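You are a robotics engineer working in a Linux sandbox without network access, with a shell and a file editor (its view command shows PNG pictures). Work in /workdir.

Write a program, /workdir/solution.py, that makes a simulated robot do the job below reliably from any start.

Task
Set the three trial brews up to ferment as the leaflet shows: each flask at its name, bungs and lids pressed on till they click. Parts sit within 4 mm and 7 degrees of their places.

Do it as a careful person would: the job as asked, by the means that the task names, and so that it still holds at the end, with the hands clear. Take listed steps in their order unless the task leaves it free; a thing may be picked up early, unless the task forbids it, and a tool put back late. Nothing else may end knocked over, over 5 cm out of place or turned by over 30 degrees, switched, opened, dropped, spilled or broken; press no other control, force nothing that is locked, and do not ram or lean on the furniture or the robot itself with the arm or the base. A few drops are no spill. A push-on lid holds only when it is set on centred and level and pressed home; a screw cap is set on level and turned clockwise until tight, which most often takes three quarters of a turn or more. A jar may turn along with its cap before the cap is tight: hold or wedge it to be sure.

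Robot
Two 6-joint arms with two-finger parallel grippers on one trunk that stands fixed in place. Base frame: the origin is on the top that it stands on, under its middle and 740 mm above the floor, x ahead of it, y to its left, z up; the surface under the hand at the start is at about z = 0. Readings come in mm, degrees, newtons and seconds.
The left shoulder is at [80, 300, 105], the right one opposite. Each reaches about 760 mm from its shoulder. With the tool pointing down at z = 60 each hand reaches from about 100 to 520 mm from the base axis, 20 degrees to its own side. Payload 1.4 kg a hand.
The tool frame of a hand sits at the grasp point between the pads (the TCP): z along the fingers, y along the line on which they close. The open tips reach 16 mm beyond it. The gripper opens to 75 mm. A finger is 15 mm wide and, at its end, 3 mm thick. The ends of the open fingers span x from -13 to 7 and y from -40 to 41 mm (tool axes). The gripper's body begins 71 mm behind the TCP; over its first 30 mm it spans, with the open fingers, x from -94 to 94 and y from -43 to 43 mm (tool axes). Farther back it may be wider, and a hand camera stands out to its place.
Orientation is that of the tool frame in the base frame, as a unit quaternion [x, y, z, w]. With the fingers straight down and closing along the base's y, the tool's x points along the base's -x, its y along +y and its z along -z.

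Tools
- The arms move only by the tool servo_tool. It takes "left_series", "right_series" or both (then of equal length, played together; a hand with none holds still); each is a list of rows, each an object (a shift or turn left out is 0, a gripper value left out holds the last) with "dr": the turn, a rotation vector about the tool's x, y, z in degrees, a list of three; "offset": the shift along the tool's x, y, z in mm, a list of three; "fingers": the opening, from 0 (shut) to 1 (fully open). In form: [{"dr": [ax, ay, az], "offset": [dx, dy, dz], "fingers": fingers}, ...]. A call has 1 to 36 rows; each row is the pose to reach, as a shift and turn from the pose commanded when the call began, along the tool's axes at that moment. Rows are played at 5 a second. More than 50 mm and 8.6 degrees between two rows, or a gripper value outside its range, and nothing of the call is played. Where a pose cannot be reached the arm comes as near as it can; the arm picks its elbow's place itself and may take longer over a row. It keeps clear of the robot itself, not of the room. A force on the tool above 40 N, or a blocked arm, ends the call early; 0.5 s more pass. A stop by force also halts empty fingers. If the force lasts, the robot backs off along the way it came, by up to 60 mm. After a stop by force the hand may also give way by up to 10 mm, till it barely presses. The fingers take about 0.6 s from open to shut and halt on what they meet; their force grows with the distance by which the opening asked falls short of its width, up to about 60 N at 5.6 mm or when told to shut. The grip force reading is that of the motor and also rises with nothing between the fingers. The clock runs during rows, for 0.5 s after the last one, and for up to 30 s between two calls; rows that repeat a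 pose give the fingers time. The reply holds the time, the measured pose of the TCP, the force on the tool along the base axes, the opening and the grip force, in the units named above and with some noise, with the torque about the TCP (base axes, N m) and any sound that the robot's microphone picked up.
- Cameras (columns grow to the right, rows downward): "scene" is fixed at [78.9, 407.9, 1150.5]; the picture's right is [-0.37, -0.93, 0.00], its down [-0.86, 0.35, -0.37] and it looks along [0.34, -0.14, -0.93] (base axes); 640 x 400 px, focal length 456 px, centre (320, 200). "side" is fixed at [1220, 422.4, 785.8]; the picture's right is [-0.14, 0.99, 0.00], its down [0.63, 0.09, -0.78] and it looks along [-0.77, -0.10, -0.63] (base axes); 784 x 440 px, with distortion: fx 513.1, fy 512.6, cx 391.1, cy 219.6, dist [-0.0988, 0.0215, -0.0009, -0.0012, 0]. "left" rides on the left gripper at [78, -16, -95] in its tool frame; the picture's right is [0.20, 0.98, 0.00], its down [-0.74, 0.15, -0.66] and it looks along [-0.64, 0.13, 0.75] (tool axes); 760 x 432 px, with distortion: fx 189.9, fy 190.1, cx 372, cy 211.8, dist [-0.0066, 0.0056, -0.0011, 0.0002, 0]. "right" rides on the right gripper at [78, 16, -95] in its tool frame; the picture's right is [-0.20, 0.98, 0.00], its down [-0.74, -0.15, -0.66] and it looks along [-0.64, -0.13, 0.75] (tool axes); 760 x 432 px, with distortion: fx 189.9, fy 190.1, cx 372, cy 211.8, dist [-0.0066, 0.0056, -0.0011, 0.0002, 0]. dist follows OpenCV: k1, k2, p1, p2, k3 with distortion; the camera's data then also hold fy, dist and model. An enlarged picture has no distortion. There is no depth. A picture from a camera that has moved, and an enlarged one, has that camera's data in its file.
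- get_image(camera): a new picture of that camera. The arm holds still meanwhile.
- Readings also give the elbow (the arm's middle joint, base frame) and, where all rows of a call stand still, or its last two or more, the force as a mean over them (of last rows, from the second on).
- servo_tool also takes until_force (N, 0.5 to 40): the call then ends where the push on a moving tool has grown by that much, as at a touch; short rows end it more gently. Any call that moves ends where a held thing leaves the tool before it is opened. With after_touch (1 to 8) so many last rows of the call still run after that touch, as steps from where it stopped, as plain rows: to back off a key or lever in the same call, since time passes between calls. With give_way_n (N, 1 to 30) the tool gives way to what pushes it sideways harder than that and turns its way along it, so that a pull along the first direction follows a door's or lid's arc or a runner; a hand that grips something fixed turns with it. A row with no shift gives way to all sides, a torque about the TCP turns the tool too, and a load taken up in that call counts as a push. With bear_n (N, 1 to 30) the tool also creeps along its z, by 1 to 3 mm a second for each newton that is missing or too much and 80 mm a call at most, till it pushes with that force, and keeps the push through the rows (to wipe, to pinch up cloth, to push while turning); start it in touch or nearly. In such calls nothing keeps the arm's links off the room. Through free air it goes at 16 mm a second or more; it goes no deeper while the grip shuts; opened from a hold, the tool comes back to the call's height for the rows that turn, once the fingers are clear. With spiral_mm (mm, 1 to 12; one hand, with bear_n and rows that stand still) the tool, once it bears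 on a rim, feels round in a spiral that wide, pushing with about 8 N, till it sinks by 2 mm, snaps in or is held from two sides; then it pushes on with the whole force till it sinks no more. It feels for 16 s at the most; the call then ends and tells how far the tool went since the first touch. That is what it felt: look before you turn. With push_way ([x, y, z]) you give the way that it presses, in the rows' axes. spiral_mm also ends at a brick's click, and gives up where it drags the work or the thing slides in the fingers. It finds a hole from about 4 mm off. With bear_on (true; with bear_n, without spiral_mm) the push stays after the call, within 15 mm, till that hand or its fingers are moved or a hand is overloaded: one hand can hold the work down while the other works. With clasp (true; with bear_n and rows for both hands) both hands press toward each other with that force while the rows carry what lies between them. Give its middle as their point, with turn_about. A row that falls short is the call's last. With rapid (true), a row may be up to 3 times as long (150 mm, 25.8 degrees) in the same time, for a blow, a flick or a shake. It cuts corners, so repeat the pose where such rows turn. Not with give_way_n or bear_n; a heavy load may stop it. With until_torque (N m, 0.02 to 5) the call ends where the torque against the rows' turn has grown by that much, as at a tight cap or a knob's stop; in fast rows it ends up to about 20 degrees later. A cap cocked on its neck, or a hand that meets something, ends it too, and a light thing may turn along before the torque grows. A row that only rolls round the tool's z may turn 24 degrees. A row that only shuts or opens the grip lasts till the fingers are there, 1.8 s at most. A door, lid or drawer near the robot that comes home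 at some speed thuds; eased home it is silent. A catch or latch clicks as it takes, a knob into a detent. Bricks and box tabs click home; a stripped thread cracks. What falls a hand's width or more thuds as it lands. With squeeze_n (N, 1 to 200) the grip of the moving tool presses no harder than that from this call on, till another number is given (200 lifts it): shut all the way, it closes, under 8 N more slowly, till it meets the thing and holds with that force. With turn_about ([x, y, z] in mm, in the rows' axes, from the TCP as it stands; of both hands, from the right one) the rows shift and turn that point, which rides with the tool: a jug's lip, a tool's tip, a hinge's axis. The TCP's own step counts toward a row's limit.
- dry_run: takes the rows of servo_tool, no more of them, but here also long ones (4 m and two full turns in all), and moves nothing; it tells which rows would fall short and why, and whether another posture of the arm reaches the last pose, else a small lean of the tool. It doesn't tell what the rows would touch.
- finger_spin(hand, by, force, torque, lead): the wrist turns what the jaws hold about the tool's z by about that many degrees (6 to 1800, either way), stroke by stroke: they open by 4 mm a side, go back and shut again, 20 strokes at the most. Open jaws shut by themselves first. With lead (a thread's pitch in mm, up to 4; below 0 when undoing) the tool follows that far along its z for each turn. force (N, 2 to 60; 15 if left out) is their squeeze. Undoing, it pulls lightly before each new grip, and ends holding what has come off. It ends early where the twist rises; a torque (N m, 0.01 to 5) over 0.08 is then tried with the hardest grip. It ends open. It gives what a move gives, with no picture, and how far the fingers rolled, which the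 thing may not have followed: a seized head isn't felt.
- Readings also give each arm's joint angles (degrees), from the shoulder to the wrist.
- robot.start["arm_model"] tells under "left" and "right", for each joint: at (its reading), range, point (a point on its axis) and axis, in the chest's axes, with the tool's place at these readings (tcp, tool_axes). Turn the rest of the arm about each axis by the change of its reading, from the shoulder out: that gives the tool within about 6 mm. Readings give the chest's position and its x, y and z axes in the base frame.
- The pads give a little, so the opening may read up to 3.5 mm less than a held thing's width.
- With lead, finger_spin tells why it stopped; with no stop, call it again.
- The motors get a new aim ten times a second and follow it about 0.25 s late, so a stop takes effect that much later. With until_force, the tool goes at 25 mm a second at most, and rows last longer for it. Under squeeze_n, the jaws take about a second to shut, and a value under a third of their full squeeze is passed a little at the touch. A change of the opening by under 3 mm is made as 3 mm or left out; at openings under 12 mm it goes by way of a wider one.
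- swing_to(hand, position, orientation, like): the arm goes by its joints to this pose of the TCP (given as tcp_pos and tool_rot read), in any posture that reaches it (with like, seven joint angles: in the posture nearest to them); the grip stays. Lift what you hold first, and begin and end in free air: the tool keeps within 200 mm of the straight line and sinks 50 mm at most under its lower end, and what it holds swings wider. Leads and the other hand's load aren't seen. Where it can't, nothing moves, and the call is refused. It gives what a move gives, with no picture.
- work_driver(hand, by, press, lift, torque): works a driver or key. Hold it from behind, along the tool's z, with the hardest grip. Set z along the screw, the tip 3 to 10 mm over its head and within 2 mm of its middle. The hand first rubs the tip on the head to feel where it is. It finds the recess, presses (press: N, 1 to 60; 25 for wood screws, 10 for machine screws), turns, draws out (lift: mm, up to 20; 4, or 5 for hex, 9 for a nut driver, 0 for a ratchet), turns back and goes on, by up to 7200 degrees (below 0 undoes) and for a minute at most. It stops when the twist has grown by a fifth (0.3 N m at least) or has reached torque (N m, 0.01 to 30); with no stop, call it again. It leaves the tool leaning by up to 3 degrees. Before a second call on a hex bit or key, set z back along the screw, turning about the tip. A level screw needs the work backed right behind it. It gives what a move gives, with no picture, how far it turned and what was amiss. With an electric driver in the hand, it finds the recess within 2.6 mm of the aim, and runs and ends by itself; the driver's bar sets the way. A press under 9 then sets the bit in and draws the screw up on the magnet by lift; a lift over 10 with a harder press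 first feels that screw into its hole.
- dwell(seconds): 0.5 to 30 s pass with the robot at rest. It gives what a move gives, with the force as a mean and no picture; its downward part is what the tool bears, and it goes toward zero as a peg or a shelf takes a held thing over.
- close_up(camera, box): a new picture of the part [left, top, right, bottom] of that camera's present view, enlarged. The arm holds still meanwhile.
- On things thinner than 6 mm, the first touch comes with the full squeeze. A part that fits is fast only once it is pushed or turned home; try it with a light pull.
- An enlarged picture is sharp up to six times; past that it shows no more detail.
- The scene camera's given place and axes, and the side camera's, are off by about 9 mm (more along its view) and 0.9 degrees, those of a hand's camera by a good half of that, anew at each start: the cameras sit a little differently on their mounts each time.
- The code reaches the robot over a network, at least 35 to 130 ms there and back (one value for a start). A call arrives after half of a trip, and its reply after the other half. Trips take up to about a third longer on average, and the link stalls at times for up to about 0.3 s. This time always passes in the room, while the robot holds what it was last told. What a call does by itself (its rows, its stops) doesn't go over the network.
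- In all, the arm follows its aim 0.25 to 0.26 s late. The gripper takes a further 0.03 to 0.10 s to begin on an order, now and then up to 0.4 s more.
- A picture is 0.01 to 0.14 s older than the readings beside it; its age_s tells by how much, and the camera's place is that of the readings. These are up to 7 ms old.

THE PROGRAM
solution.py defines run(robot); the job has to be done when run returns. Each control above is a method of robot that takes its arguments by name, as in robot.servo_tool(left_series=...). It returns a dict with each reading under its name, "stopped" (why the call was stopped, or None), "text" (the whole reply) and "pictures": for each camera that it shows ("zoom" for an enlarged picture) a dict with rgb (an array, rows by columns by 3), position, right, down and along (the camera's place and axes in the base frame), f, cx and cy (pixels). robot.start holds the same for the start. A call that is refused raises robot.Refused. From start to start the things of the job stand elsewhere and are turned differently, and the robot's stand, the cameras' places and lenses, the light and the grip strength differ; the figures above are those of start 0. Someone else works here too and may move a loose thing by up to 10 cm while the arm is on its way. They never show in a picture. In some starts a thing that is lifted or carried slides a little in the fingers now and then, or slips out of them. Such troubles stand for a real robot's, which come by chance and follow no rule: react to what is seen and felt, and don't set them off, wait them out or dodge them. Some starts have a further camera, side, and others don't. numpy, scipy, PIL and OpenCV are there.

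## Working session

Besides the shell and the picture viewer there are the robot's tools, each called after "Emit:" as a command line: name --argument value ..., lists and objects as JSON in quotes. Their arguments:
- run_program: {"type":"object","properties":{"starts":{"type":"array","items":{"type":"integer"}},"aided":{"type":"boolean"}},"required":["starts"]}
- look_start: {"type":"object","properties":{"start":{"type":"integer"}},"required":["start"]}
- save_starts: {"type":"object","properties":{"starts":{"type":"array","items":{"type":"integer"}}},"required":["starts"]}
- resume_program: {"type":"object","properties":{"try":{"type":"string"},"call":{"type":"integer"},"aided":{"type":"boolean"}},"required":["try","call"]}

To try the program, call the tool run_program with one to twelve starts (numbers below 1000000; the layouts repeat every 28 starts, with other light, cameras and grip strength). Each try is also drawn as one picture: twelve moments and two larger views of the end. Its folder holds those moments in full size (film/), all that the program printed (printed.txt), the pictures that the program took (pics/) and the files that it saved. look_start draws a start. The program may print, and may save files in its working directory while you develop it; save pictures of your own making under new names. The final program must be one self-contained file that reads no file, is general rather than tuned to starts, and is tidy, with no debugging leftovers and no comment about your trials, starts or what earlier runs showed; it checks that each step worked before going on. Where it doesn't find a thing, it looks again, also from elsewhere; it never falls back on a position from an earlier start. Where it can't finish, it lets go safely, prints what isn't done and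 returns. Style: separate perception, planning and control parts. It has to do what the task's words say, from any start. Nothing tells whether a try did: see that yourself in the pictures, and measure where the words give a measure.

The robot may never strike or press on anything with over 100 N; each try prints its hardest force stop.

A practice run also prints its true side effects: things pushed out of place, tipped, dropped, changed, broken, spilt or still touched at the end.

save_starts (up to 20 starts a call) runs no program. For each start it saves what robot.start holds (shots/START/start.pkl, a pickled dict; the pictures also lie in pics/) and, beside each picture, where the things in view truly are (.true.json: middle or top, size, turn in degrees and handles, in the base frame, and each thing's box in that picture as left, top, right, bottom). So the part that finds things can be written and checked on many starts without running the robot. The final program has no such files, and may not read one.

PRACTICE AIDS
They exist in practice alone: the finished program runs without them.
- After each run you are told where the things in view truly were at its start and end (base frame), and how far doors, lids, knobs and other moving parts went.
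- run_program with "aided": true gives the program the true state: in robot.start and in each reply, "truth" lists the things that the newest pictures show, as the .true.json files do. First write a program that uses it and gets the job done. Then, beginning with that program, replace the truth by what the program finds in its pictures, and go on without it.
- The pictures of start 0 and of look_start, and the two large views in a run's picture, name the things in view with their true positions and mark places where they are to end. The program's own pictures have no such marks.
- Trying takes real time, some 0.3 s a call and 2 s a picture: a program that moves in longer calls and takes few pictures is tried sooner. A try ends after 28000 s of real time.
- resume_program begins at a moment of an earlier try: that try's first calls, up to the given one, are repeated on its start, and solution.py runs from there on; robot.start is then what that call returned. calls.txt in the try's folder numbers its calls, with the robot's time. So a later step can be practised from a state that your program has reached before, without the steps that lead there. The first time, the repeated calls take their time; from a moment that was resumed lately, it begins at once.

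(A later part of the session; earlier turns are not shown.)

```bash
cd /workdir; cat src/k_task.py; cat tools/debug.py tools/xc.py tools/build.sh
```

```text
# ======================================================================================
# TASK
# ======================================================================================

AIRLOCKED = ("plum", "cider")
# The leaflet's steps in their order. Each is a list of (kind of thing, brew that it is for), in any order.
LEAFLET = [[(name, name) for name in VESSELS[::-1]],
           [("bung", name) for name in BREWS[::-1]],
           *([(kind, name) for name in AIRLOCKED] for kind in ("cup", "float", "lid")),
           [("tube", "ginger")]]
LOOKOUT = np.array([0, -20, -10, -12, 0, 0]) * DEG
# Bearings of the left and the right arm, counted outwards, for looking past them and with them.
BEARINGS = np.array([(70, -30), (-30, 30), (25, 0), (110, 70)]) * DEG
PARKED = 70 * DEG


class Job:
    TRIES = 6

    def __init__(self, robot):
        self.link, self.world = Link(robot), World()
        arms = [Arm(self.link, self.world, side) for side in self.world.hands]
        self.eyes = Eyes(self.link, self.world)
        self.finder, self.planner = Finder(self.eyes), Planner(self.world)
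        self.handlers = {arm.hand: Handler(arm, self.finder, self.planner) for arm in arms}
        self.placed = {}

    # ---------------------------------------------------------------- finding

    def wake(self):
        """Raises the arms over everything that may stand on the bench, and sets the cameras up."""
        for camera in self.eyes.fixed:
            self.eyes.balance_colours(camera, self.eyes.take(camera))
        for hand, handler in self.handlers.items():
            handler.arm.synchronise()
            handler.arm.open(OPEN)
            handler.arm.rise(225)
            handler.arm.follow_postures(np.linspace(hand.posture, LOOKOUT + hand.posture * np.eye(6)[0], 20), 0.6)
            self.eyes.balance_colours(handler.camera, self.eyes.take(handler.camera))
            self.eyes.find_fingers(handler.camera)

    def lookouts(self):
        """Yields with the arms turned one way after another."""
        for bearings in BEARINGS:
            for handler, bearing in zip(self.handlers.values(), bearings):
                handler.park(bearing)
            yield

    def survey(self):
        def search(cameras):
            for camera in cameras:
                if self.finder.missing():
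                    self.finder.search(camera)
            self.world.fence = Fence(self.world)

        search([self.eyes.overhead])
        for count, _ in enumerate(self.lookouts(), 1):
            search([self.eyes.overhead])
            for handler in self.handlers.values():
                self.eyes.look_round(handler.camera, self.eyes.take(handler.camera))
            if count >= 3 and not self.finder.missing():
                return
        for _ in self.lookouts():
            search(self.eyes.cameras.values())
            if not self.finder.missing():
                return
        raise Failure("not found: " + ", ".join(self.finder.missing()))

    def find(self, thing):
        """Finds a thing that has left its place, or what it stands on."""
        for _ in itertools.chain([None], self.lookouts()):
            if any(self.finder.find_again(thing.root, camera) for camera in self.eyes.cameras.values()):
                return
        raise Failure(f"the {thing.root.kind} can't be found")

    # ---------------------------------------------------------------- placing

    def seat(self, kind, name):
        if kind in VESSELS:
            return well_seat(self.world.one("stand"), name)
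        if kind == "bung":
            return bung_seat(self.placed[name, name])
        if kind == "cup":
            return cup_seat(self.placed["bung", name])
        if kind == "tube":
            return TubeSeat(self.placed["bung", name], self.placed["water", "water"])
        return (float_seat if kind == "float" else lid_seat)(self.placed["cup", name])

    def spare(self, kind):
        return [thing for thing in self.world.all(kind) if thing not in self.placed.values()]

    def choose(self, targets):
        """A target and a transfer to it; else a transfer that brings a thing nearer, and no target."""
        for target in targets:
            transfer = self.planner.direct(self.spare(target[0]), self.seat(*target))
            if transfer:
                return target, transfer
        for target in targets:
            for thing in self.spare(target[0]):
                transfer = self.planner.ferry(thing, self.seat(*target))
                if transfer:
                    return None, transfer
        raise Failure(f"no arm can bring the {targets[0][0]} to its place")

    def place(self, targets):
        """Fills one of the targets, or gets nearer to that."""
        target, transfer = self.choose(targets)
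        handler = self.handlers[transfer.hand]
        for other in self.handlers.values():
            if other is not handler:
                other.park(PARKED)
        self.insist(handler, lambda: handler.load or handler.take(transfer.thing, transfer.grip))
        self.insist(handler, lambda: handler.put(transfer.seat))
        if target:
            self.check_float(handler, transfer.thing)
            self.placed[target] = transfer.thing

    def insist(self, handler, action):
        """Does something, and again after a failure as long as the hand keeps its hold."""
        for _ in range(2):
            try:
                return action()
            except Failure as failure:
                if handler.load is None or not handler.has_hold():
                    raise
                self.recover(failure)
        return action()

    def check_float(self, handler, thing):
        """A float is hidden in its cup, but for a look from above."""
        if thing.kind == "float":
            for bearing in BEARINGS[:, 0]:
                handler.park(bearing)
                seen = self.eyes.sees_float(self.eyes.overhead, thing.parent)
                if seen:
                    return
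                if seen is not None:
                    raise Failure("the float isn't in its cup")

    def recover(self, failure):
        lost = [failure.thing] if isinstance(failure, Lost) else []
        for handler in self.handlers.values():
            lost.append(handler.notice_drop())
            handler.withdraw()
        for thing in dict.fromkeys(lost):
            if thing is not None and not thing.held:
                self.find(thing)

    def empty_hands(self):
        for handler in self.handlers.values():
            if handler.load is not None:
                handler.put_aside()

    def step(self, targets):
        """Does one step of the leaflet."""
        for _ in range(self.TRIES + len(targets)):
            try:
                self.empty_hands()
                self.place([target for target in targets if target not in self.placed])
            except Failure as failure:
                self.recover(failure)
            if all(target in self.placed for target in targets):
                return
        raise Failure("too many tries")

    def work(self):
        if not self.world.things:
            self.wake()
            self.survey()
        for targets in LEAFLET:
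            if any(target not in self.placed for target in targets):
                self.step(targets)
        for handler in self.handlers.values():
            handler.park(PARKED)


def run(robot):
    Job(robot).work()


# ---- development only ----
import pickle, time, traceback, os
np.set_printoptions(precision=1, suppress=True, linewidth=200)
_LOG = open('log.txt', 'w'); _T0 = time.time(); _DEPTH = [0]; _NOTES = []
def log(*a): print(' ' * _DEPTH[0] + ' '.join(str(x) for x in a), file=_LOG, flush=True)
class Spy:
    def __init__(s, robot): s.r = robot; s.start = robot.start; s.Refused = robot.Refused; s.n = 0; s.t = 0; s.truth = robot.start.get('truth'); s.last = robot.start; s.wait = 0
    def __getattr__(s, name):
        def call(**kw):
            s.n += 1; t = time.time(); r = getattr(s.r, name)(**kw); s.wait += time.time() - t
            if 'time_s' in r: s.t = r['time_s']; s.last = r
            if r.get('truth'): s.truth = r['truth']
            odd = [l for l in r.get('text', '').split('\n') if any(w in l.lower() for w in ('heard', 'short', 'stopped', 'left the'))]
            if odd: log('!!', s.n, odd)
            return r
        return call
def _name(x):
    if isinstance(x, Body): return x.kind
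    if isinstance(x, Seat): return 'on ' + (x.base.kind if x.base else 'bench')
    if isinstance(x, (list, tuple)) and x and isinstance(x[0], Body): return '+'.join(b.kind for b in x)
    if isinstance(x, list) and x and isinstance(x[0], tuple): return ' '.join(a + ':' + b[:2] for a, b in x)
    if isinstance(x, (str, int, bool, Exception)): return str(x)
    if isinstance(x, float): return f'{x:.2f}'
    if isinstance(x, Grip): return f'h{np.degrees(x.heading):.0f}/p{np.degrees(tool_angles(x.tool)[1]):.0f}'
    return ''
def trace(cls, name, after=None):
    f = getattr(cls, name)
    def g(self, *a, **k):
        if after is None: log(f'[{SPY.n} t{SPY.t:.0f}]', name, *([self.hand.side[0].upper()] if cls is Handler else []), *[_name(x) for x in a]); _DEPTH[0] += 1
        try: r = f(self, *a, **k)
        except Failure as e:
            if not hasattr(e, 'logged'): e.logged = 1; log('FAIL', name, e); _NOTES.append(f'{SPY.n} {name}: {str(e)[:70]}')
            raise
        finally:
            if after is None: _DEPTH[0] -= 1
        if after: after(self, r, *a, **k)
        return r
    setattr(cls, name, g)
def _miss(name):
    def f(self, r, goal, *a, **k):
        h = self.hand; log(f'[{SPY.n}]', name, 'miss', h.pose[:3, 3] - goal[:3, 3], 'z', round(h.pose[2, 3], 1))
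    return f
trace(Arm, 'glide', _miss('glide')); trace(Arm, 'come_in', _miss('come_in'))
trace(Arm, 'bear', lambda s, r, push, *a, **k: log(f'[{SPY.n}] bear', round(float(push[2]), 1), s.hand.pose[:3, 3], 'F', SPY.last[s.side + '_force']))
trace(Arm, 'shut', lambda s, r, *a: log(f'[{SPY.n}] shut', s.hand.opening, SPY.last[s.side + '_finger_force']))
_Q = []; _MOVES = []; QUIET = False
_play = Arm._play
def play(self, commands, *a, **k):
    before = self.hand.read.copy(); held = self.world.carried(self.hand); prev = self.hand.command.copy()
    r = _play(self, commands, *a, **k)
    _MOVES.append(dict(n=SPY.n, side=self.side, before=before, read=self.hand.read.copy(), cmds=np.vstack([prev, commands]), push=self.push.copy(), held=held and held.kind, bias=self.bias.copy(), by=traceback.extract_stack()[-2].name))
    return r
Arm._play = play
_sight = Eyes.sight
def sight(self, *a, **k):
    s = _sight(self, *a, **k); _Q.append('-' if s is None else f'{s.quality * 100:.0f}'); return s
Eyes.sight = sight
_LINE = []; _SEAT = [None]
def _tracked(self, ok, camera, picture, body, slack): _LINE.append(f"{body.kind}{'' if ok else ' NO'} {'/'.join(_Q[-2:])}")
trace(Eyes, 'track', _tracked)
def _looked(self, r, camera, bodies, slack=None):
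    if _LINE:
        b, seat = bodies[-1], _SEAT[0]
        where = (('off', seat.offsets(b).round(1).tolist(), 'tilt', np.degrees((inverse(seat.pose) @ b.pose)[:2, 2])) if seat is not None and b not in seat.bases else ('at', b.local[:3, 3], 'tilt', round(np.degrees(tilt_of(b.pose)), 1)))
        log(f'[{SPY.n}]', camera.kind, ', '.join(_LINE), *where, *(['w', b.parent.opening] if b.held else []))
    _LINE.clear()
trace(Eyes, 'look', _looked)
trace(Eyes, 'look_round', lambda s, r, camera, picture: log(f'[{SPY.n}] round', camera.kind, ''.join(b.kind[:2] + ' ' for b in r)))
trace(Eyes, 'find_fingers', lambda s, r, camera: log('fingers', camera.kind, r))
trace(Eyes, 'sees_float', lambda s, r, *a: log('float seen', r))
trace(Finder, '_fit', lambda s, r, camera, picture, kind, pose, *a: log(f'[{SPY.n}] fit', kind, pose[:2, 3].round(), None if r is None else (round(float(r.quality), 2), r.count)))
trace(Finder, 'search', lambda s, r, camera: log('missing', s.missing()))
trace(Finder, 'strayed', lambda s, r, camera, picture: r and log('strayed', camera.kind, [(b.kind, b.pose[:2, 3].round()) for b in r]))
trace(Finder, 'find_again', lambda s, r, thing, camera: log('again', camera.kind, thing.kind, r, thing.pose[:2, 3]))
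def _true(thing): return [(t['name'][:8], t['centre'], t['foot_top_z']) for t in SPY.truth or [] if np.linalg.norm(np.array(t['centre'][:2]) - thing.pose[:2, 3]) < 45]
_put = Handler.put
def put(self, seat):
    _SEAT[0] = seat; thing = self.load
    try: return _put(self, seat)
    finally:
        _SEAT[0] = None
        if SPY.truth: log('true', _true(thing))
Handler.put = put
trace(Planner, 'leaving', lambda s, r, hand, thing, seat: thing.held and log('leaving', round(r.score.max(), 2), _name(r.best(thing))))
trace(Job, 'choose', lambda s, r, *a: log('chose', r[0], round(r[1].score, 2), r[1].thing.pose[:2, 3]))
for _n in ('park', 'take', 'put', '_lower', '_press', '_let_go'): trace(Handler, _n)
for _n in ('survey', 'place', 'recover', 'find'): trace(Job, _n)
class _P(pickle.Pickler):
    def persistent_id(s, o):
        if o is SPY: return 'robot'
        for k, v in SHAPES.items():
            if o is v: return 'shape:' + k
        if isinstance(o, type) and globals().get(o.__name__) is o: return 'class:' + o.__name__
        if isinstance(o, np.ndarray) and o.ndim == 3 and o.shape[0] > 100: return 'none'
class _U(pickle.Unpickler):
    def persistent_load(s, p): return SPY if p == 'robot' else None if p == 'none' else SHAPES[p[6:]] if p[:6] == 'shape:' else globals()[p[6:]]
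_JOB = []
def _save(self, r, *a):
    with open(f'ck_{SPY.n}.pkl', 'wb') as f: _P(f).dump(self)
    log(f'== checkpoint {SPY.n} placed {len(self.placed)} real {time.time() - _T0:.0f} wait {SPY.wait:.0f}'); _JOB[:] = [self]
    if STOP is not None and len(self.placed) >= STOP: raise SystemExit
trace(Job, 'survey', _save); trace(Job, 'place', _save)
_run = run
def run(robot):
    global SPY
    SPY = Spy(robot)
    try:
        if RESUME:
            SPY.n = int(RESUME.split('_')[-1][:-4]); job = _U(open(RESUME, 'rb')).load()
            (EXTRA or Job.work)(job)
        else: _run(SPY)
    except SystemExit: pass
    except Exception: log(''.join(l for l in traceback.format_exc().splitlines(True) if ', in g' not in l and '^^' not in l and 'r = f(' not in l)); print(traceback.format_exc().strip().split('\n')[-1])
    pickle.dump(_MOVES, open('moves.pkl', 'wb'))
    print(f'placed {len(_JOB[0].placed) if _JOB else 0} calls {SPY.n} sim {SPY.t:.0f} real {time.time() - _T0:.0f} wait {SPY.wait:.0f}', _NOTES[:8])
def said(): return [l for l in SPY.last['text'].split('\n') if 'heard' in l or 'stopped' in l]
def save(job):
    with open(f'ck_{SPY.n}.pkl', 'wb') as f: _P(f).dump(job)
    log('== saved', SPY.n, f'real {time.time() - _T0:.0f} wait {SPY.wait:.0f}')
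def bring(job, target):
    target, transfer = job.choose([target]); H = job.handlers[transfer.hand]; seat = transfer.seat; thing = transfer.thing
    H.take(thing, transfer.grip); grip = H.planner.leaving(H.hand, thing, seat).best(thing)
    job.tmp = H, thing, seat, grip, target; over = overs(job); _SEAT[0] = seat
    H.approach(lambda: over(seat.hover + 4)); H._align(seat, over); H.refuge = over(seat.hover + 4); save(job)
def overs(job):
    H, thing, seat, grip, target = job.tmp; _SEAT[0] = seat
    return lambda height: grip.at(seat.pose @ frame(height * UP))
def show(job):
    H, thing, seat, grip, target = job.tmp; F = SPY.last[H.hand.side + '_force']; w = said()
    H.eyes.look(H.camera, [*seat.bases, thing]); log('      ', [t[1:] for t in _true(thing) if t[1][2] > 50], 'F', F, w); return w
def adopt(job, run, n, target, near, height, side='left'):
    """takes up a state in the middle of a put"""
    H = job.handlers[job.world.hands[side]]; m = [m for m in pickle.load(open(f'/workdir/runs/{run}/moves.pkl', 'rb')) if m['n'] <= n][-1]
    SPY.n = n; H.hand.command, H.arm.push = m['cmds'][-1], m['push']; job.world.set_posture(H.hand, m['read']); H.hand.opening = 36.6
    thing = min(job.spare(target[0]), key=lambda t: np.linalg.norm(t.pose[:2, 3] - near)); seat = job.seat(*target)
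    job.world.shake(H.hand); H.eyes.look(H.camera, seat.bases)
    job.world.reset(thing, inverse(H.hand.pose) @ seat.pose @ frame(height * UP), H.hand, spread(2, 2))
    job.tmp = H, thing, seat, Grip(thing, None, tool_angles(H.hand.pose)[0], 45 * UP), target; overs(job); show(job)
#!/bin/bash
# build.sh final | build.sh STOP [RESUME [extra.py]]
cd /workdir
cat src/[a-y]_*.py > solution.py
if [ "$1" != final ]; then
  printf '\nSTOP=%s; RESUME="%s"; EXTRA=None\n' "${1:-None}" "$2" >> solution.py
  cat tools/debug.py $3 >> solution.py
fi
python3 -m py_compile solution.py
```

```bash
cd /workdir; cat src/d_world.py src/e_eyes.py
```

```text
# ======================================================================================
# PERCEPTION: what is known about arms, cameras and things, and how well
# ======================================================================================

def spread(shift, angle_deg):
    """Six standard deviations of a pose; each argument is one number or three."""
    return np.r_[np.broadcast_to(shift, 3), np.broadcast_to(angle_deg, 3) * DEG]


class Body:
    """A thing or a camera, with its pose in the axes of its parent (None is the base)."""

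    def __init__(self, kind, local, parent=None):
        self.kind, self.local, self.parent = kind, local, parent
        self.shape = SHAPES.get(kind)
        self.block = None

    @property
    def pose(self):
        return self.local if self.parent is None else self.parent.pose @ self.local

    @property
    def held(self):
        return isinstance(self.parent, Hand)

    @property
    def root(self):
        """The thing at the bottom of the stack that it is in."""
        return self.parent.root if isinstance(self.parent, Body) else self

    @property
    def slack(self):
        """How far it may shift between two looks: it slides in a grip, on the bench, or wobbles in a seat."""
        if self.held:
            return spread(3, 5)
        return spread((3, 3, 0.1), (0.1, 0.1, 1)) if self.parent is None else spread((1.5, 1.5, 0.5), 1.5)

    @property
    def looks(self):
        """Its shape as it is now: a rubber bung gives in a grip."""
        if self.kind == "bung" and self.held:
            share = np.clip((self.parent.opening + 1.2) / self.shape.size, 0.8, 1)
            return Squashed(self.shape, self.local[1, :3], share)
        return self.shape

    def hulls(self):
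        pose = self.pose
        return [hull.moved(pose) for hull in self.shape.hulls]

    def jacobian(self, size):
        """How the errors in the filter move this body, in its own axes."""
        out = np.zeros((6, size))
        if self.parent is not None:
            out += adjoint(inverse(self.local)) @ self.parent.jacobian(size)
        out[:, self.block] += np.eye(6)
        return out

    def correct(self, step):
        self.local = self.local @ twist_to_frame(step)


class Hand:
    """Where a tool truly is. The arm's foot is a little off, and each joint departs from its reading
    by an offset, by flex and play that follow the motor's torque, and by a wobble."""

    DOUBT = np.array([[0.1, 1, 1, 3, 1.5, 1.5], [0.02, 0.02, 0.02, 0.3, 0.5, 0.5], [0.15, 0.12, 0.12, 0.25, 0.15, 0.15],
                      [0.06, 0.04, 0.04, 0.08, 0.1, 0.1]]) * DEG
    USUAL = np.array([[0] * 6, [-0.02, -0.02, -0.02, -0.3, -0.5, -0.5], [-0.14, -0.14, -0.14, -0.1, -0.05, -0.05],
                      [0] * 6]) * DEG
    shape = None

    def __init__(self, side):
        self.side, self.kinematics = side, Kinematics(side)
        self.foot = Body("foot", frame(self.kinematics.base))
        self.errors = self.USUAL.copy()
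        self.read, self.command = np.zeros(6), np.zeros(6)
        self.opening = OPEN
        self.block = None

    def causes(self, read, lag):
        stiffness = self.kinematics.STIFFNESS
        torque = stiffness * lag - self.kinematics.gravity_torque(read)
        return np.array([np.ones(6), torque, np.tanh(torque / (0.1 * DEG * stiffness)), np.ones(6)])

    def departure(self, read, lag):
        """The true joint angles less the read ones, with the motors aiming lag ahead."""
        return (self.causes(read, lag) * self.errors).sum(0)

    @property
    def misplacement(self):
        return self.foot.pose @ frame(-self.kinematics.base)

    @property
    def posture(self):
        return self.read + self.departure(self.read, self.command - self.read)

    @property
    def pose(self):
        return self.misplacement @ self.kinematics.forward(self.posture)

    def posture_for(self, poses):
        return self.kinematics.inverse(inverse(self.misplacement) @ poses)

    def room(self, postures):
        """How far the joints are from their limits, truly and as read."""
        return np.minimum(self.kinematics.room(postures), self.kinematics.room(postures - self.errors[0]))

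    def balls(self, postures):
        balls = link_balls(self.kinematics, postures)
        balls[..., :3] = apply(self.misplacement, balls[..., :3])
        return balls

    def jacobian(self, size):
        posture = self.posture
        tool = self.kinematics.forward(posture)
        own_axes = np.kron(np.eye(2), tool[:3, :3].T) @ self.kinematics.jacobian(posture)
        out = adjoint(inverse(tool) @ frame(self.kinematics.base)) @ self.foot.jacobian(size)
        out[:, self.block] = np.hstack([own_axes * cause for cause in self.causes(self.read, self.command - self.read)])
        return out

    def correct(self, step):
        self.errors += step.reshape(self.errors.shape)


class World:
    """A Kalman filter over all bodies and hands."""

    def __init__(self):
        self.covariance = np.zeros((0, 0))
        self.members, self.things = [], []
        self.fence = None
        self.hands = {side: self.add(Hand(side), Hand.DOUBT.ravel()) for side in ("left", "right")}
        for hand in self.hands.values():
            self.add(hand.foot, spread((12, 12, 6), (1, 1, 1.5)))

    def add(self, member, sigmas):
        size = len(self.covariance)
        member.block = slice(size, size + len(sigmas))
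        self.covariance = np.pad(self.covariance, (0, len(sigmas)))
        self.members.append(member)
        self.loosen(member, sigmas)
        return member

    def all(self, *kinds):
        return [thing for thing in self.things if thing.kind in kinds]

    def one(self, kind):
        return self.all(kind)[0]

    def carried(self, hand):
        return next((thing for thing in self.things if thing.parent is hand), None)

    def loosen(self, member, sigmas):
        self.covariance[member.block, member.block] += np.diag(np.square(sigmas))

    def shake(self, hand):
        """The joints may have settled otherwise in their play."""
        self.loosen(hand, np.r_[np.zeros(18), np.full(6, 0.15 * DEG)])

    def reset(self, body, local, parent, sigmas):
        """Forgets where a body was."""
        body.local, body.parent = local, parent
        self.covariance[body.block, :] = self.covariance[:, body.block] = 0
        self.loosen(body, sigmas)

    def relation(self, body, reference):
        """The body's pose in the axes of reference, and how the filter's errors move it."""
        size = len(self.covariance)
        if reference is None:
            return body.pose, body.jacobian(size)
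        pose = inverse(reference.pose) @ body.pose
        return pose, body.jacobian(size) - adjoint(inverse(pose)) @ reference.jacobian(size)

    def doubt(self, body, reference):
        """The covariance of the body's pose relative to reference, in the body's axes."""
        jacobian = self.relation(body, reference)[1]
        return jacobian @ self.covariance @ jacobian.T

    def attach(self, body, parent):
        """From now on the body moves with parent."""
        change = np.eye(len(self.covariance))
        body.local, change[body.block] = self.relation(body, parent)
        body.parent = parent
        self.covariance = change @ self.covariance @ change.T

    def set_posture(self, hand, read):
        """Takes a new reading; the wobble is forgotten as far as the joints have moved."""
        travel = np.abs(read - hand.read)
        keep = np.exp(-(travel + 0.3 * travel.max()) / (5 * DEG))
        rows = np.arange(hand.block.stop - 6, hand.block.stop)
        hand.read = read
        hand.errors[-1] *= keep
        self.covariance[rows, :] *= keep[:, None]
        self.covariance[:, rows] *= keep
        self.covariance[rows, rows] += (1 - keep ** 2) * Hand.DOUBT[-1] ** 2

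    def observe(self, body, reference, pose, information, twist=np.zeros(6), limit=np.inf):
        """Takes in that the body lies at pose (moved by twist) in the axes of reference.

        Refuses, and gives False, if that is more than limit standard deviations from what is known.
        """
        values, vectors = np.linalg.eigh((information + information.T) / 2)
        whiten = (vectors * np.sqrt(np.maximum(values, 0))).T
        total = np.zeros(len(self.covariance))
        for turn_number in range(3):
            believed, jacobian = self.relation(body, reference)
            miss = whiten @ (twist - frame_to_twist(inverse(pose) @ believed))
            effect = whiten @ jacobian
            weight = np.linalg.inv(effect @ self.covariance @ effect.T + np.eye(6))
            if turn_number == 0 and miss @ weight @ miss > limit ** 2:
                return False
            gain = self.covariance @ effect.T @ weight
            step = gain @ (miss + effect @ total) - total
            total += step
            for member in self.members:
                member.correct(step[member.block])
        self.covariance -= gain @ effect @ self.covariance
        self.covariance = (self.covariance + self.covariance.T) / 2
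        return True

    def settle(self, thing, seat):
        """Takes in that a thing sits on a seat."""
        place = seat.pose if seat.base is None else inverse(seat.base.pose) @ seat.pose
        sigmas = spread((seat.play, seat.play, 0.3), (0.4, 0.4, 60))
        self.observe(thing, seat.base, upright(place[:3, 3], yaw_of(thing.local)), np.diag(sigmas ** -2))


# ======================================================================================
# PERCEPTION: taking pictures and reading things from them
# ======================================================================================

class Camera(Body):
    """A fixed camera, or one that rides on a hand."""

    def __init__(self, name, data, hand):
        self.lens = Picture(data)
        self.mount = self.lens.pose if hand is None else inverse(hand.kinematics.forward(hand.read)) @ self.lens.pose
        self.balance = np.ones(3)
        super().__init__(name, self.mount, hand)

    def sees(self, points):
        return self.lens.contains(apply(inverse(self.pose), points))

    def box_round(self, points, margin):
        """The part of the view that holds these points, with a margin in mm; None if it has none of them."""
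        points = apply(inverse(self.pose), points)
        points = points[points[:, 2] > 15]
        if not self.lens.contains(points).any():
            return None
        pixels, pad = self.lens.project(points), margin * self.lens.focal / points[:, 2:]
        low, high = np.maximum((pixels - pad).min(0), 0), np.minimum((pixels + pad).max(0), self.lens.size)
        half = np.maximum(high - low, self.lens.size / 6) / 2
        middle = np.clip((low + high) / 2, half, self.lens.size - half)
        return [int(v) for v in (*(middle - half), *(middle + half))]


class Group:
    """Several bodies as one shape, in the axes of the first."""

    def __init__(self, bodies, hidden):
        self.bodies, self.hidden = bodies, hidden
        self.poses = [inverse(bodies[0].pose) @ body.pose for body in bodies]

    def outline(self, eye):
        parts = []
        for body, pose in zip(self.bodies, self.poses):
            part = body.shape.outline(apply(inverse(pose), eye))
            part = part.pick(part.seen & ~self.hidden(body, apply(body.pose, part.points)))
            parts.append(Outline(apply(pose, part.points), part.tangents @ pose[:3, :3].T,
                                 part.inward @ pose[:3, :3].T, part.inner, part.outer, True))
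        return Outline.join(parts)


class Eyes:
    """Takes pictures and feeds what they show into the world's filter."""

    GOOD = 0.42          # the share of a thing's edges that must be found
    ENOUGH = {"bung": 0.46, "float": 0.5, "lid": 0.48, "cup": 0.48, **dict.fromkeys(VESSELS, 0.36)}

    def __init__(self, link, world):
        self.link, self.world = link, world
        self.rng = np.random.default_rng(0)
        self.cameras = {}
        for name in link.start["pictures"]:
            hand, data = world.hands.get(name), link.call("get_image", camera=name)["pictures"][name]
            doubt = spread((3, 3, 6), 0.5) if hand else spread((6, 6, 12), 0.8)
            self.cameras[name] = world.add(Camera(name, data, hand), doubt)
        self.fixed = [camera for camera in self.cameras.values() if camera.parent is None]
        self.overhead = min(self.fixed, key=lambda camera: camera.pose[2, 2])

    def take(self, camera, box=None):
        if box is None:
            data = self.link.call("get_image", camera=camera.kind)["pictures"][camera.kind]
        else:
            data = self.link.call("close_up", camera=camera.kind, box=box)["pictures"]["zoom"]
        picture, hand = Picture(data, camera.balance), camera.parent
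        if hand is not None:
            read = hand.kinematics.inverse(picture.pose @ inverse(camera.mount))
            if np.abs(read - hand.read).max() < 1.5 * DEG:
                self.world.set_posture(hand, read)
        return picture

    # ---------------------------------------------------------------- what hides what

    def robot_parts(self, camera):
        """The robot as hulls and balls, less what lies round this camera."""
        hulls, balls = list(MAST), []
        for hand in self.world.hands.values():
            pose = hand.pose
            hulls += [hull.moved(pose) for hull in finger_hulls(hand.opening) + [GRIPPER_BODY]]
            hulls += foot_hulls(hand.kinematics)
            balls.append(hand.balls(hand.posture))
            if camera.parent is not hand:
                own = camera_balls(hand.kinematics)
                balls.append(np.c_[apply(pose, own[:, :3]), own[:, 3]])
        return hulls, np.concatenate(balls)

    def hidden_test(self, camera, ignore=()):
        """A function that tells which points of a body the camera can't see for other things."""
        eye = camera.pose[:3, 3]
        robot_hulls, balls = self.robot_parts(camera)
        things = {thing: thing.hulls() for thing in self.world.things if thing not in ignore}
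        margin = 0.5 if camera.parent else 3.0

        def hidden(body, points):
            length = np.linalg.norm(points - eye, axis=1)
            rays = (points - eye) / length[:, None]
            along = np.clip(rays @ (balls[:, :3] - eye).T, 0, length[:, None])
            out = (np.linalg.norm(eye + along[..., None] * rays[:, None] - balls[:, :3], axis=2) < balls[:, 3]).any(1)
            for hull in robot_hulls:
                out |= hull.hides(points, eye, margin)
            for thing, hulls in things.items():
                if thing is not body:
                    touching = body is not None and (thing is body.parent or thing.parent is body)
                    for hull in hulls:
                        out |= hull.hides(points, eye, -0.3 if touching else 1.0)
            return out

        return hidden

    def in_view(self, camera, body):
        """The share of a body's edges that the camera would see now."""
        outline = body.shape.outline(apply(inverse(body.pose), camera.pose[:3, 3]))
        points = apply(body.pose, outline.points[outline.seen])
        return np.mean(camera.sees(points) & ~self.hidden_test(camera)(body, points)) if len(points) else 0.0

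    # ---------------------------------------------------------------- measuring

    def sight(self, camera, picture, body, shape=None, slack=spread(0.4, 0.4)):
        """Fits a body to a picture, without believing it yet."""
        expected, _ = self.world.relation(body, camera)
        covariance = self.world.doubt(body, camera) + np.diag(slack ** 2)
        test, pose = self.hidden_test(camera), camera.pose

        def hidden(points):
            return np.zeros(len(points), bool) if shape else test(body, apply(pose, points))

        return EdgeFit(picture, shape or body.looks, expected, covariance, hidden, self.rng).best()

    def believe(self, camera, body, sighting, floor=None):
        """Takes a sighting in, with the errors that a picture has beyond its noise."""
        middle = np.zeros(3) if body.shape is None else body.shape.middle
        ray = apply(inverse(sighting.pose), np.zeros(3)) - middle
        errors = np.diag((spread(0.15, 0.35) if floor is None else floor) ** 2)
        errors[:3, :3] += np.outer(ray, ray) * 0.003 ** 2
        about_middle = adjoint(frame(middle))
        errors = about_middle @ errors @ about_middle.T
        information = np.linalg.solve(np.eye(6) + sighting.information @ errors, sighting.information)
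        return self.world.observe(body, camera, sighting.pose, information, sighting.twist, limit=6.5)

    def measure(self, camera, picture, body):
        """Measures a body where it is thought to be, if it shows plainly."""
        sighting = self.sight(camera, picture, body)
        return sighting is not None and sighting.quality > 0.5 and self.believe(camera, body, sighting)

    def track(self, camera, picture, body, slack):
        """Measures a body that may have shifted by about slack since it was last seen."""
        near = self.sight(camera, picture, body)
        far = self.sight(camera, picture, body, slack=np.maximum(slack, spread(2.5, 1)))
        known, enough = near.quality if near else 0, self.ENOUGH.get(body.kind, self.GOOD)
        if known > enough and (far is None or far.quality < known + 0.08) and self.believe(camera, body, near):
            return True
        if far is None or far.quality < max(enough, self.GOOD):
            return False
        self.world.loosen(body, slack)
        if camera.parent is not None and not body.held:
            self.world.shake(camera.parent)
        return self.believe(camera, body, far)

    def close_up(self, camera, bodies, points=None):
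        """A picture that just holds these bodies, or these points on them."""
        if points is None:
            points = np.concatenate([apply(body.pose, body.shape.corners) for body in bodies])
        doubt = max(np.sqrt(np.diag(self.world.doubt(body, camera))[:3].max()) for body in bodies)
        box = camera.box_round(points, 5 + 2.5 * doubt)
        return None if box is None else self.take(camera, box)

    def look(self, camera, bodies, slack=None):
        """Measures in one close-up those of the bodies that are in view; gives those that were seen."""
        bodies = [body for body in bodies if self.in_view(camera, body) > 0.15]
        picture = self.close_up(camera, bodies) if bodies else None
        return [body for body in bodies if picture is not None
                and self.track(camera, picture, body, body.slack if slack is None else slack)]

    def look_round(self, camera, picture):
        """Measures the things that stand in the camera's whole view, which calibrates it and its arm."""
        eye = camera.pose[:3, 3]
        near = [thing for thing in self.world.things if thing.kind != "leaflet" and not thing.held
                and thing.shape.size / np.linalg.norm(apply(thing.pose, thing.shape.middle) - eye) > 0.1
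                and self.in_view(camera, thing) > 0.3]
        near.sort(key=lambda thing: -thing.shape.size)
        if near and np.diag(self.world.doubt(near[0], camera))[3:].max() > DEG ** 2:
            sighting = self.sight(camera, picture, near[0], Group(near, self.hidden_test(camera)))
            if sighting is None or sighting.quality < 0.35:
                return []
            self.believe(camera, near[0], sighting, spread(3, 0.7))
        return [thing for thing in near if self.measure(camera, picture, thing)]

    def sees_float(self, camera, cup):
        """Whether a float shows in a cup's mouth; None if the camera can't look in."""
        if not self.look(camera, [cup]):
            return None
        eye, top = apply(inverse(cup.pose), camera.pose[:3, 3]), FLOAT_SEAT[2] + SHAPES["float"].height
        points = np.vstack([ring(2, top), ring(5, top)])
        at_rim = points + (eye - points) * (cup.shape.height - top) / (eye[2] - top)
        points = apply(cup.pose, points[np.hypot(at_rim[:, 0], at_rim[:, 1]) < 12])
        lids = [thing for thing in self.world.things if thing.parent is cup]
        points = points[~self.hidden_test(camera, lids)(cup, points)]
        if len(points) < 5:
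            return None
        picture = self.close_up(camera, [cup])
        colours = picture.colours(picture.project(apply(inverse(camera.pose), points))[None])
        return bool(likeness(colours, MATERIAL_INDEX["yellow"]).mean() > 0.4)

    # ---------------------------------------------------------------- setting the cameras up

    def balance_colours(self, camera, picture):
        """Takes out the camera's colour cast, judging by the bench between the robot's feet and ahead."""
        points = self.rng.uniform((60, -350, 0), (560, 500, 0), (4000, 3))
        points = points[camera.sees(points)]
        points = points[~self.hidden_test(camera)(None, points)] if self.world.things else points
        if len(points) < 50:
            return
        colours = picture.colours(picture.project(apply(inverse(camera.pose), points))[None])[0]
        bench = np.array(MATERIALS["table"][0], float)
        miss = np.linalg.norm(chroma(colours) - chroma(bench), axis=1)
        colour = np.median(colours[miss <= np.percentile(miss, 40)], axis=0)
        for _ in range(3):
            colour = np.median(colours[np.linalg.norm(chroma(colours) - chroma(colour), axis=1) < 0.04], axis=0)
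        gain = bench / colour
        camera.balance = camera.balance * np.clip(gain / gain.mean(), 0.75, 1.33)

    def find_fingers(self, camera):
        """Measures how a hand camera sits, from the open fingers in its picture."""
        hand, shape = camera.parent, open_fingers_shape()
        picture = self.take(camera, camera.box_round(apply(hand.pose, shape.corners), 10))
        expected, _ = self.world.relation(hand, camera)
        sighting = EdgeFit(picture, shape, expected, self.world.doubt(hand, camera),
                           lambda points: np.zeros(len(points), bool), self.rng).best()
        return sighting is not None and sighting.quality > 0.55 and self.believe(camera, hand, sighting, spread(0.5, 0.8))
```

```bash
cd /workdir; cat src/h_grips.py src/g_plan.py
```

```text
# ======================================================================================
# PLANNING: where things go, and how they are gripped on the way there
# ======================================================================================

HEADINGS = np.arange(48) * 7.5 * DEG


class Hold:
    """How a round thing is held. Its tools are poses in the thing's axes; those of a row differ only
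    by a turn about the thing's axis, so the thing can be taken with one and left with another."""

    def __init__(self, height, depth, width, squeeze, weight=0.0):
        """height: of the point on its axis that lies depth beyond the TCP; squeeze and weight in N."""
        self.height, self.depth, self.width, self.squeeze, self.weight = height, depth, width, squeeze, weight
        self.opening = min(width + 26, OPEN)

    def tools(self):
        rotations = tool_rotation(HEADINGS, np.arange(15, 101, 5)[:, None] * DEG)
        return frame(self.height * UP - self.depth * rotations[..., 2], rotations)

    def tools_like(self, tool):
        return upright((0, 0, 0), HEADINGS)[None] @ tool


class TubeHold(Hold):
    """The tube is held across its level part, where it can't swing round."""

    def tools(self):
        angles = itertools.product((0, 180), range(-15, 61, 5), range(-75, 76, 5))
        rotations = tool_rotation(*(np.array(list(angles)).T * DEG))
        return frame((TUBE_SPAN / 2, 0, self.height) - self.depth * rotations[..., 2], rotations)[:, None]

    def tools_like(self, tool):
        return tool[None, None]


HOLDS = {
    **{name: Hold(143, 0, 36, 50, weight=5.6) for name in BREWS},
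    "water": Hold(108, 0, 52, 40, weight=2.0),
    "bung": Hold(30.5, 6, 38, 45),
    "cup": Hold(62, 0, 34, 20),
    "float": Hold(28, 6, 21, 20),
    "lid": Hold(14.5, 6, 42.6, 35),
    "tube": TubeHold(161, 4, 9.6, 35),
}


class Seat:
    """A place for a thing, in the axes of its base (None is the bench). Heights count from that place."""

    def __init__(self, base, position, yaw=0.0, mouth=0.0, rest=0.0, press=0.0, play=3.0):
        """mouth: the height at which the thing begins to go in; rest: the height down to which it is
        carried; press: about the force in N at which it clicks; play: how far it can sit off centre."""
        self.base, self.local = base, upright(position, yaw)
        self.bases = [base] if base else []
        self.tips = np.zeros((1, 3))          # the points of the thing that have to meet an opening
        self.mouth, self.rest, self.press, self.play = mouth, rest, press, play
        self.drop = 0.0 if press else rest
        self.hover = mouth + (18.0 if base else 30.0)

    @property
    def pose(self):
        return self.local if self.base is None else self.base.pose @ self.local

    def offsets(self, thing):
        """Where the thing's tips are, counted from where they are to be."""
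        return apply(inverse(self.pose) @ thing.pose, self.tips) - self.tips

    def height(self, thing):
        return self.offsets(thing)[0, 2]

    def holds(self, thing):
        """Whether the thing sits here, as nearly as a camera can tell."""
        x, y, z = self.offsets(thing)[0]
        return np.hypot(x, y) < self.play + 3.5 and abs(z) < 3 and tilt_of(thing.pose) < 6 * DEG


class TubeSeat(Seat):
    """The tube's long leg goes into the jar's lid, and then its short leg into a bung."""

    COLLAR = np.array([TUBE_SPAN, 0, 116])

    def __init__(self, bung, jar):
        super().__init__(bung, (0, 0, bung.shape.height), mouth=64, play=0.5)
        self.jar, self.bases = jar, [bung, jar]
        self.tips = np.array([(TUBE_SPAN, 0, 96), (0, 0, 0)])

    @property
    def pose(self):
        mouth = super().pose[:3, 3]
        x, y, _ = mouth - apply(self.jar.pose, self.jar.shape.height * UP)
        return upright(mouth, np.arctan2(y, x)) @ frame(-self.COLLAR)


def well_seat(stand, name):
    return Seat(stand, WELLS[name], mouth=STAND_TOP - WELLS[name][2], play=2.0)


def bung_seat(flask):
    return Seat(flask, (0, 0, 139), mouth=16, rest=12, press=28, play=0.5)


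def cup_seat(bung):
    return Seat(bung, (0, 0, 6), mouth=22, play=0.4)


def float_seat(cup):
    return Seat(cup, FLOAT_SEAT, mouth=49, rest=37)


def lid_seat(cup):
    return Seat(cup, (0, 0, 76), mouth=8, rest=1, press=21, play=0.5)


def present_seat(thing):
    """Where a thing stands now: on the bench, or as deep in something as its kind goes."""
    if thing.parent is None:
        return Seat(None, thing.local[:3, 3], play=10)
    return Seat(thing.parent, thing.local[:3, 3], yaw_of(thing.local), mouth=65 if thing.kind == "tube" else 22)


class Grip:
    """A pose of the tool in a thing's axes, its heading in the base's, and the shift from there to free air."""

    def __init__(self, thing, tool, heading, away):
        self.thing, self.tool, self.heading, self.away = thing, tool, heading, away

    def at(self, place):
        """The tool's pose with the thing at some place. How a round thing is turned doesn't count."""
        tool = inverse(self.thing.local) if self.thing.held else self.tool
        turned = 0 if self.thing.kind == "tube" else self.heading - tool_angles(place @ tool)[0]
        return place @ upright((0, 0, 0), turned) @ tool


class GripTable:
    """Grips of one hand on a thing at some pose, scored from 0 to 1; below 0 where they can't be had."""

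    LEAST_GAP, LEAST_ROOM = 5.0, 2.5 * DEG

    def __init__(self, world, hand, thing, tools, pose, rise, close=(), push=0.0):
        """rise: how far the thing must go straight up from there; close: what the fingertips may come up
        to; push: the force with which the thing is pressed down."""
        hold, poses = HOLDS[thing.kind], pose @ tools
        heading, _, bank = tool_angles(poses)
        self.tools, self.heading = tools, heading
        x, y, _ = pose[:3, 3] - hand.kinematics.base
        standing = Clearance(world, hand, hold.opening, {thing: pose}, (thing, *close))
        lifted = Clearance(world, hand, hold.width, {thing: None}, close)
        merit = self._merit(lifted, shifted(poses, rise * UP), np.abs(wrap(heading - np.arctan2(y, x))) < 135 * DEG)
        merit = np.minimum(merit, self._merit(standing, poses, merit >= 0, push))
        plane = turn(2, heading) @ turn(0, bank)
        aways = np.array([-46 * poses[..., :3, 2], plane @ (-5, 0, 45), plane @ (-55, 0, 8)])
        merits = np.array([self._merit(standing, shifted(poses, away), merit >= 0) - 0.02 * k
                           for k, away in enumerate(aways[:1] if thing.kind == "tube" else aways)])
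        self.away = np.take_along_axis(aways, merits.argmax(0)[None, ..., None], 0)[0]
        merit = np.minimum(merit, merits.max(0))
        swing, roll = np.abs(np.nan_to_num(hand.posture_for(poses)[..., 4:])).transpose(2, 0, 1)
        lean = np.arccos(np.clip(-poses[..., 2, 2], -1, 1))
        comfort = 1 - 0.15 * swing - 0.1 * roll - 0.3 * np.abs(lean - 35 * DEG)
        self.score = np.where(merit >= 0, (0.2 + 0.8 * merit) * comfort, -1)

    def _merit(self, clearance, poses, wanted, push=0.0):
        merit = np.full(wanted.shape, -1.0)
        gaps, room = clearance.judge(poses[wanted], push)
        merit[wanted] = np.minimum(np.minimum((gaps - self.LEAST_GAP) / 15, (room - self.LEAST_ROOM) / (7 * DEG)), 1)
        return merit

    def best(self, thing, row=0):
        index = row, self.score[row].argmax()
        return Grip(thing, self.tools[index], self.heading[index], self.away[index])


class Transfer:
    """The best grip for one hand to take a thing, such that it can also set it on a seat."""

    def __init__(self, hand, thing, seat, taking, leaving):
        self.hand, self.thing, self.seat = hand, thing, seat
        worse, better = np.sort([taking.score.max(1), leaving.score.max(1)], axis=0)
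        scores = worse + 0.2 * worse.clip(0) * better
        self.score, self.grip = scores.max(), taking.best(thing, scores.argmax())


class Planner:
    """Chooses hands and grips, and places on the bench for a change of grip."""

    GOOD = 0.35
    REACH = 380.0          # from an arm's foot to where it works best

    def __init__(self, world):
        self.world = world

    def taking(self, hand, thing, pose=None):
        pose = thing.pose if pose is None else pose
        return GripTable(self.world, hand, thing, HOLDS[thing.kind].tools(), pose, present_seat(thing).hover)

    def leaving(self, hand, thing, seat):
        hold = HOLDS[thing.kind]
        tools = hold.tools_like(inverse(thing.local)) if thing.parent is hand else hold.tools()
        return GripTable(self.world, hand, thing, tools, shifted(seat.pose, seat.drop * UP), seat.hover - seat.drop,
                         seat.bases[:1], seat.press)

    def direct(self, things, seat):
        """The best transfer of any of these like things to a seat; None if there is none."""
        transfers = []
        for hand in self.world.hands.values():
            leaving = self.leaving(hand, things[0], seat)
            if leaving.score.max() >= 0:
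                transfers += [Transfer(hand, thing, seat, self.taking(hand, thing), leaving) for thing in things]
            if any(transfer.score > self.GOOD for transfer in transfers):
                break
        return max((t for t in transfers if t.score >= 0), key=lambda transfer: transfer.score, default=None)

    def bench_seats(self, thing, hands):
        """Free places on the bench for a thing, those first that suit these hands best."""
        if thing.kind in ("cup", "tube"):
            return []
        spots = np.array(list(itertools.product(range(100, 750, 45), range(-450, 750, 45), [2.0])))
        hulls = MAST + [hull for hand in self.world.hands.values() for hull in foot_hulls(hand.kinematics)]
        hulls += [hull for other in self.world.things if not other.held for hull in other.hulls()]
        gaps = np.min([hull.distance(spots) for hull in hulls], axis=0) - np.abs(thing.shape.corners[:, :2]).max()
        strain = np.max([np.abs(np.linalg.norm(spots - hand.kinematics.base, axis=1) - self.REACH)
                         for hand in hands], axis=0) + 2 * np.maximum(70 - gaps, 0)
        free = self.world.fence.on_bench(spots) & (gaps > 25)
        return [Seat(None, (*spots[k, :2], 0), play=10) for k in np.argsort(strain) if free[k]]

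    def ferry(self, thing, seat):
        """The best transfer to a place on the bench from which the thing can go on to its seat."""
        hands, best, best_score = self.world.hands.values(), None, 0.0
        takings = {hand: self.taking(hand, thing) for hand in hands}
        leavings = {hand: self.leaving(hand, thing, seat) for hand in hands}
        for giver, taker in itertools.product(hands, hands):
            if takings[giver].score.max() < 0 or leavings[taker].score.max() < 0:
                continue
            for via in self.bench_seats(thing, (giver, taker))[:12]:
                first = Transfer(giver, thing, via, takings[giver], self.leaving(giver, thing, via))
                if first.score > best_score:
                    second = Transfer(taker, thing, seat, self.taking(taker, thing, via.pose), leavings[taker])
                    if min(first.score, second.score) > best_score:
                        best, best_score = first, min(first.score, second.score)
                if best_score > self.GOOD:
                    return best
        return best


# ======================================================================================
# PLANNING: clearance
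# ======================================================================================

class Fence:
    """The area that the arms keep over: where things and robot stood at first, and some way round,
    but not behind the leaflet, where there may be a wall."""

    def __init__(self, world):
        feet = [hull.corners for hand in world.hands.values() for hull in foot_hulls(hand.kinematics)]
        points = np.concatenate(feet + [apply(thing.pose, thing.shape.corners) for thing in world.things])
        self.lines = lines = ConvexHull(points[:, :2]).equations
        allowance = 250.0
        if world.all("leaflet") and world.all("stand"):
            across = world.one("leaflet").pose[:2, 1]
            back = across * np.sign(across @ (world.one("leaflet").pose[:2, 3] - world.one("stand").pose[:2, 3]))
            allowance = np.where(lines[:, :2] @ back > 0.85, 25.0, allowance)
        self.normals, self.offsets = lines[:, :2], lines[:, 2] - allowance

    def on_bench(self, points):
        """Whether there is surely bench under each point."""
        return (points[:, :2] @ self.lines[:, :2].T + self.lines[:, 2]).max(1) < -30

    def gaps(self, balls):
        return -((balls[..., :2] @ self.normals.T + self.offsets).max(-1) + balls[..., 3]).max(-1)


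class Clearance:
    """How near an arm comes to everything else, for batches of tool poses."""

    FAR = 40.0
    FINGER_SKIN = [(s, hull.skin(14)) for s, hull in FINGER_HULLS]
    BODY_SKIN = GRIPPER_BODY.skin(28)

    def __init__(self, world, hand, opening, places=None, close=(), load=None):
        """places: poses that some things are to be taken at (None: gone); close: things that the
        fingertips, like the table, may come up to; load: points of a held thing in tool axes."""
        self.hand, self.fence, places = hand, world.fence, places or {}
        fingers = np.concatenate([points + (0, s * opening / 2, 0) for s, points in self.FINGER_SKIN])
        points = np.concatenate([fingers, self.BODY_SKIN] + ([] if load is None else [load]))
        self.tool = np.concatenate([np.c_[points, np.zeros(len(points))], camera_balls(hand.kinematics)])
        self.tips = np.zeros(len(self.tool) + len(LINK_BALLS), bool)
        self.tips[:len(fingers)] = bool(close) & (fingers[:, 2] > -45)
        self.own = np.arange(len(self.tips)) < len(self.tool)
        self.obstacles = [(hull, ~np.zeros_like(self.tips)) for hull in MAST]
        for thing in world.things:
            pose = places.get(thing, thing.pose)
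            if pose is not None and (thing in places or thing.parent is not hand):
                exposed = ~(self.tips & (thing in close))
                self.obstacles += [(hull.moved(pose), exposed) for hull in thing.shape.hulls]
        for other in world.hands.values():
            exposed = self.own | (other is not hand)
            self.obstacles += [(hull, exposed) for hull in foot_hulls(other.kinematics)]
            if other is not hand:
                tool = np.concatenate([fingers, self.BODY_SKIN, camera_balls(other.kinematics)[:, :3]])
                self.obstacles.append((Hull(apply(other.pose, tool)), exposed))
                self.other_balls = other.balls(other.posture)

    def gaps(self, poses, postures):
        tool = np.einsum("nij,mj->nmi", poses[:, :3, :3], self.tool[:, :3]) + poses[:, None, :3, 3]
        tool = np.concatenate([tool, np.broadcast_to(self.tool[:, 3:], tool.shape[:2] + (1,))], -1)
        links = self.hand.balls(postures)
        balls = np.concatenate([tool, links], 1)
        centres, radii = balls[..., :3], balls[..., 3]
        gaps = np.where(self.tips, self.FAR, np.minimum(centres[..., 2] - radii, self.FAR))
        for hull, exposed in self.obstacles:
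            low, high = hull.corners.min(0), hull.corners.max(0)
            near = exposed & (np.maximum(low - centres, centres - high).max(-1) < radii + self.FAR)
            if near.any():
                gaps[near] = np.minimum(gaps[near], hull.distance(centres[near]) - radii[near])
        sparse = balls[:, np.r_[0:len(self.tool):6, len(self.tool) - 6:balls.shape[1]]]
        upper_arm = self._ball_gaps(sparse[:, :-len(LINK_BALLS)], links[:, :5]) - 10
        other_arm = self._ball_gaps(sparse, self.other_balls[None]) - 25
        out = np.min([gaps.min(1), upper_arm, other_arm], axis=0)
        return out if self.fence is None else np.minimum(out, self.fence.gaps(sparse))

    @staticmethod
    def _ball_gaps(some, others):
        apart = np.linalg.norm(some[:, :, None, :3] - others[:, None, :, :3], axis=-1)
        return (apart - some[:, :, None, 3] - others[:, None, :, 3]).min((1, 2))

    def judge(self, poses, push=0.0):
        """The gap and the joints' room at each pose; both are below 0 where it can't be reached.

        push: a downward force for which the motors must be able to aim ahead.
        """
        postures = self.hand.posture_for(poses)
        room = self.hand.room(postures)
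        for k in np.flatnonzero((room > 0) & (push > 0)):
            aim = postures[k] + self.hand.kinematics.lag_for(postures[k], -push * UP)
            room[k] = min(room[k], self.hand.room(aim) + 2 * DEG)
        gaps, reached = np.full(len(poses), -1.0), np.flatnonzero(room > 0)
        for batch in np.array_split(reached, 1 + len(reached) // 200):
            if len(batch):
                gaps[batch] = self.gaps(poses[batch], postures[batch])
        return gaps, room


# ======================================================================================
# PLANNING: ways through the air
# ======================================================================================

class Router:
    """Finds a way for a tool that stays about as level as it is at the way's ends.

    A stance is (bearing, radius, height, heading less bearing, pitch, bank), seen from the arm's foot.
    """

    SCALE = np.array([400.0, 1, 1, 220, 220, 220])
    GAP = 22.0

    def __init__(self, clearance, rng, sway):
        """sway: how far the pitch may stray on the way."""
        self.clearance, self.rng, self.sway = clearance, rng, sway
        self.foot = clearance.hand.kinematics.base

    def stance(self, pose):
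        x, y, z = pose[:3, 3] - self.foot
        bearing, (heading, pitch, bank) = np.arctan2(y, x), tool_angles(pose)
        return np.array([bearing, np.hypot(x, y), z, wrap(heading - bearing), pitch, bank])

    def poses(self, stances):
        bearing, radius, height, swing, pitch, bank = stances.T
        positions = np.c_[radius * np.cos(bearing), radius * np.sin(bearing), height] + self.foot
        return frame(positions, tool_rotation(bearing + swing, pitch, bank))

    def line(self, start, end, step):
        count = int(np.linalg.norm((end - start) * self.SCALE) / step) + 1
        return start + np.linspace(0, 1, count + 1)[:, None] * (end - start)

    def free(self, stances):
        """Near the way's ends, no more gap and room are asked for than the ends have."""
        gaps, room = self.clearance.judge(self.poses(stances))
        away = np.linalg.norm((stances[:, None] - self.ends) * self.SCALE, axis=-1)
        wanted_gap = np.minimum((self.end_gaps - 1.5 + 0.15 * away).min(1), self.gap)
        wanted_room = np.minimum((self.end_room - DEG + 0.02 * DEG * away).min(1), 3 * DEG)
        return (gaps >= wanted_gap) & (room >= wanted_room)

    def passable(self, start, end):
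        return self.free(self.line(start, end, 14)).all()

    def way(self, start, end):
        """The corners of a free way between two poses, as stances."""
        self.ends = np.array([self.stance(start), self.stance(end)])
        self.end_gaps, self.end_room = self.clearance.judge(self.poses(self.ends))
        for self.gap, count in ((self.GAP, 300), (self.GAP, 900), (0.5 * self.GAP, 1200)):
            if self.passable(*self.ends):
                return self.ends
            corners = self._search(np.vstack([self.ends, self._samples(count)]))
            if corners is not None:
                return self._straighten(corners)
        raise Failure("there is no free way for the arm")

    def _samples(self, count):
        share = np.clip(self.rng.uniform(-0.35, 1.35, (3 * count, 1)), 0, 1)
        scatter = self.rng.standard_normal((3 * count, 6)) * self.rng.uniform(0.1, 1, (3 * count, 1))
        stances = self.ends[0] + share * (self.ends[1] - self.ends[0]) + scatter * (0.35, 130, 0, 0.4, 0.35, 0)
        stances[:, 2] += np.abs(scatter[:, 2]) * 170
        stances[:, 4] = np.clip(stances[:, 4], self.ends[:, 4].min() - self.sway, self.ends[:, 4].max() + self.sway)
        stances = stances[self.clearance.hand.room(self.clearance.hand.posture_for(self.poses(stances))) > 0][:count]
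        return stances[self.free(stances)]

    def _search(self, nodes):
        """The shortest and lowest way over a graph whose edges are tested only when they are wanted."""
        scaled = nodes * self.SCALE
        lengths = np.linalg.norm(scaled[:, None] - scaled, axis=-1)
        linked = lengths <= np.sort(lengths, axis=1)[:, [min(14, len(nodes) - 1)]]
        linked[:2] |= lengths[:2] < 200
        costs = lengths * (1 + (nodes[:, None, 2] + nodes[:, 2]) / 600) * (linked | linked.T)
        passed = set()
        for _ in range(250):
            before = dijkstra(costs, indices=1, return_predecessors=True)[1]
            if before[0] < 0:
                return None
            route = [0]
            while route[-1] != 1:
                route.append(before[route[-1]])
            for a, b in itertools.pairwise(route):
                if (a, b) not in passed and not self.passable(nodes[a], nodes[b]):
                    costs[a, b] = costs[b, a] = 0
                    break
                passed.add((a, b))
            else:
                return nodes[route]
        return None

    def _straighten(self, corners):
        kept = [0]
        while kept[-1] < len(corners) - 1:
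            kept.append(next(k for k in range(len(corners) - 1, kept[-1], -1)
                             if k == kept[-1] + 1 or self.passable(corners[kept[-1]], corners[k])))
        return corners[kept]
```

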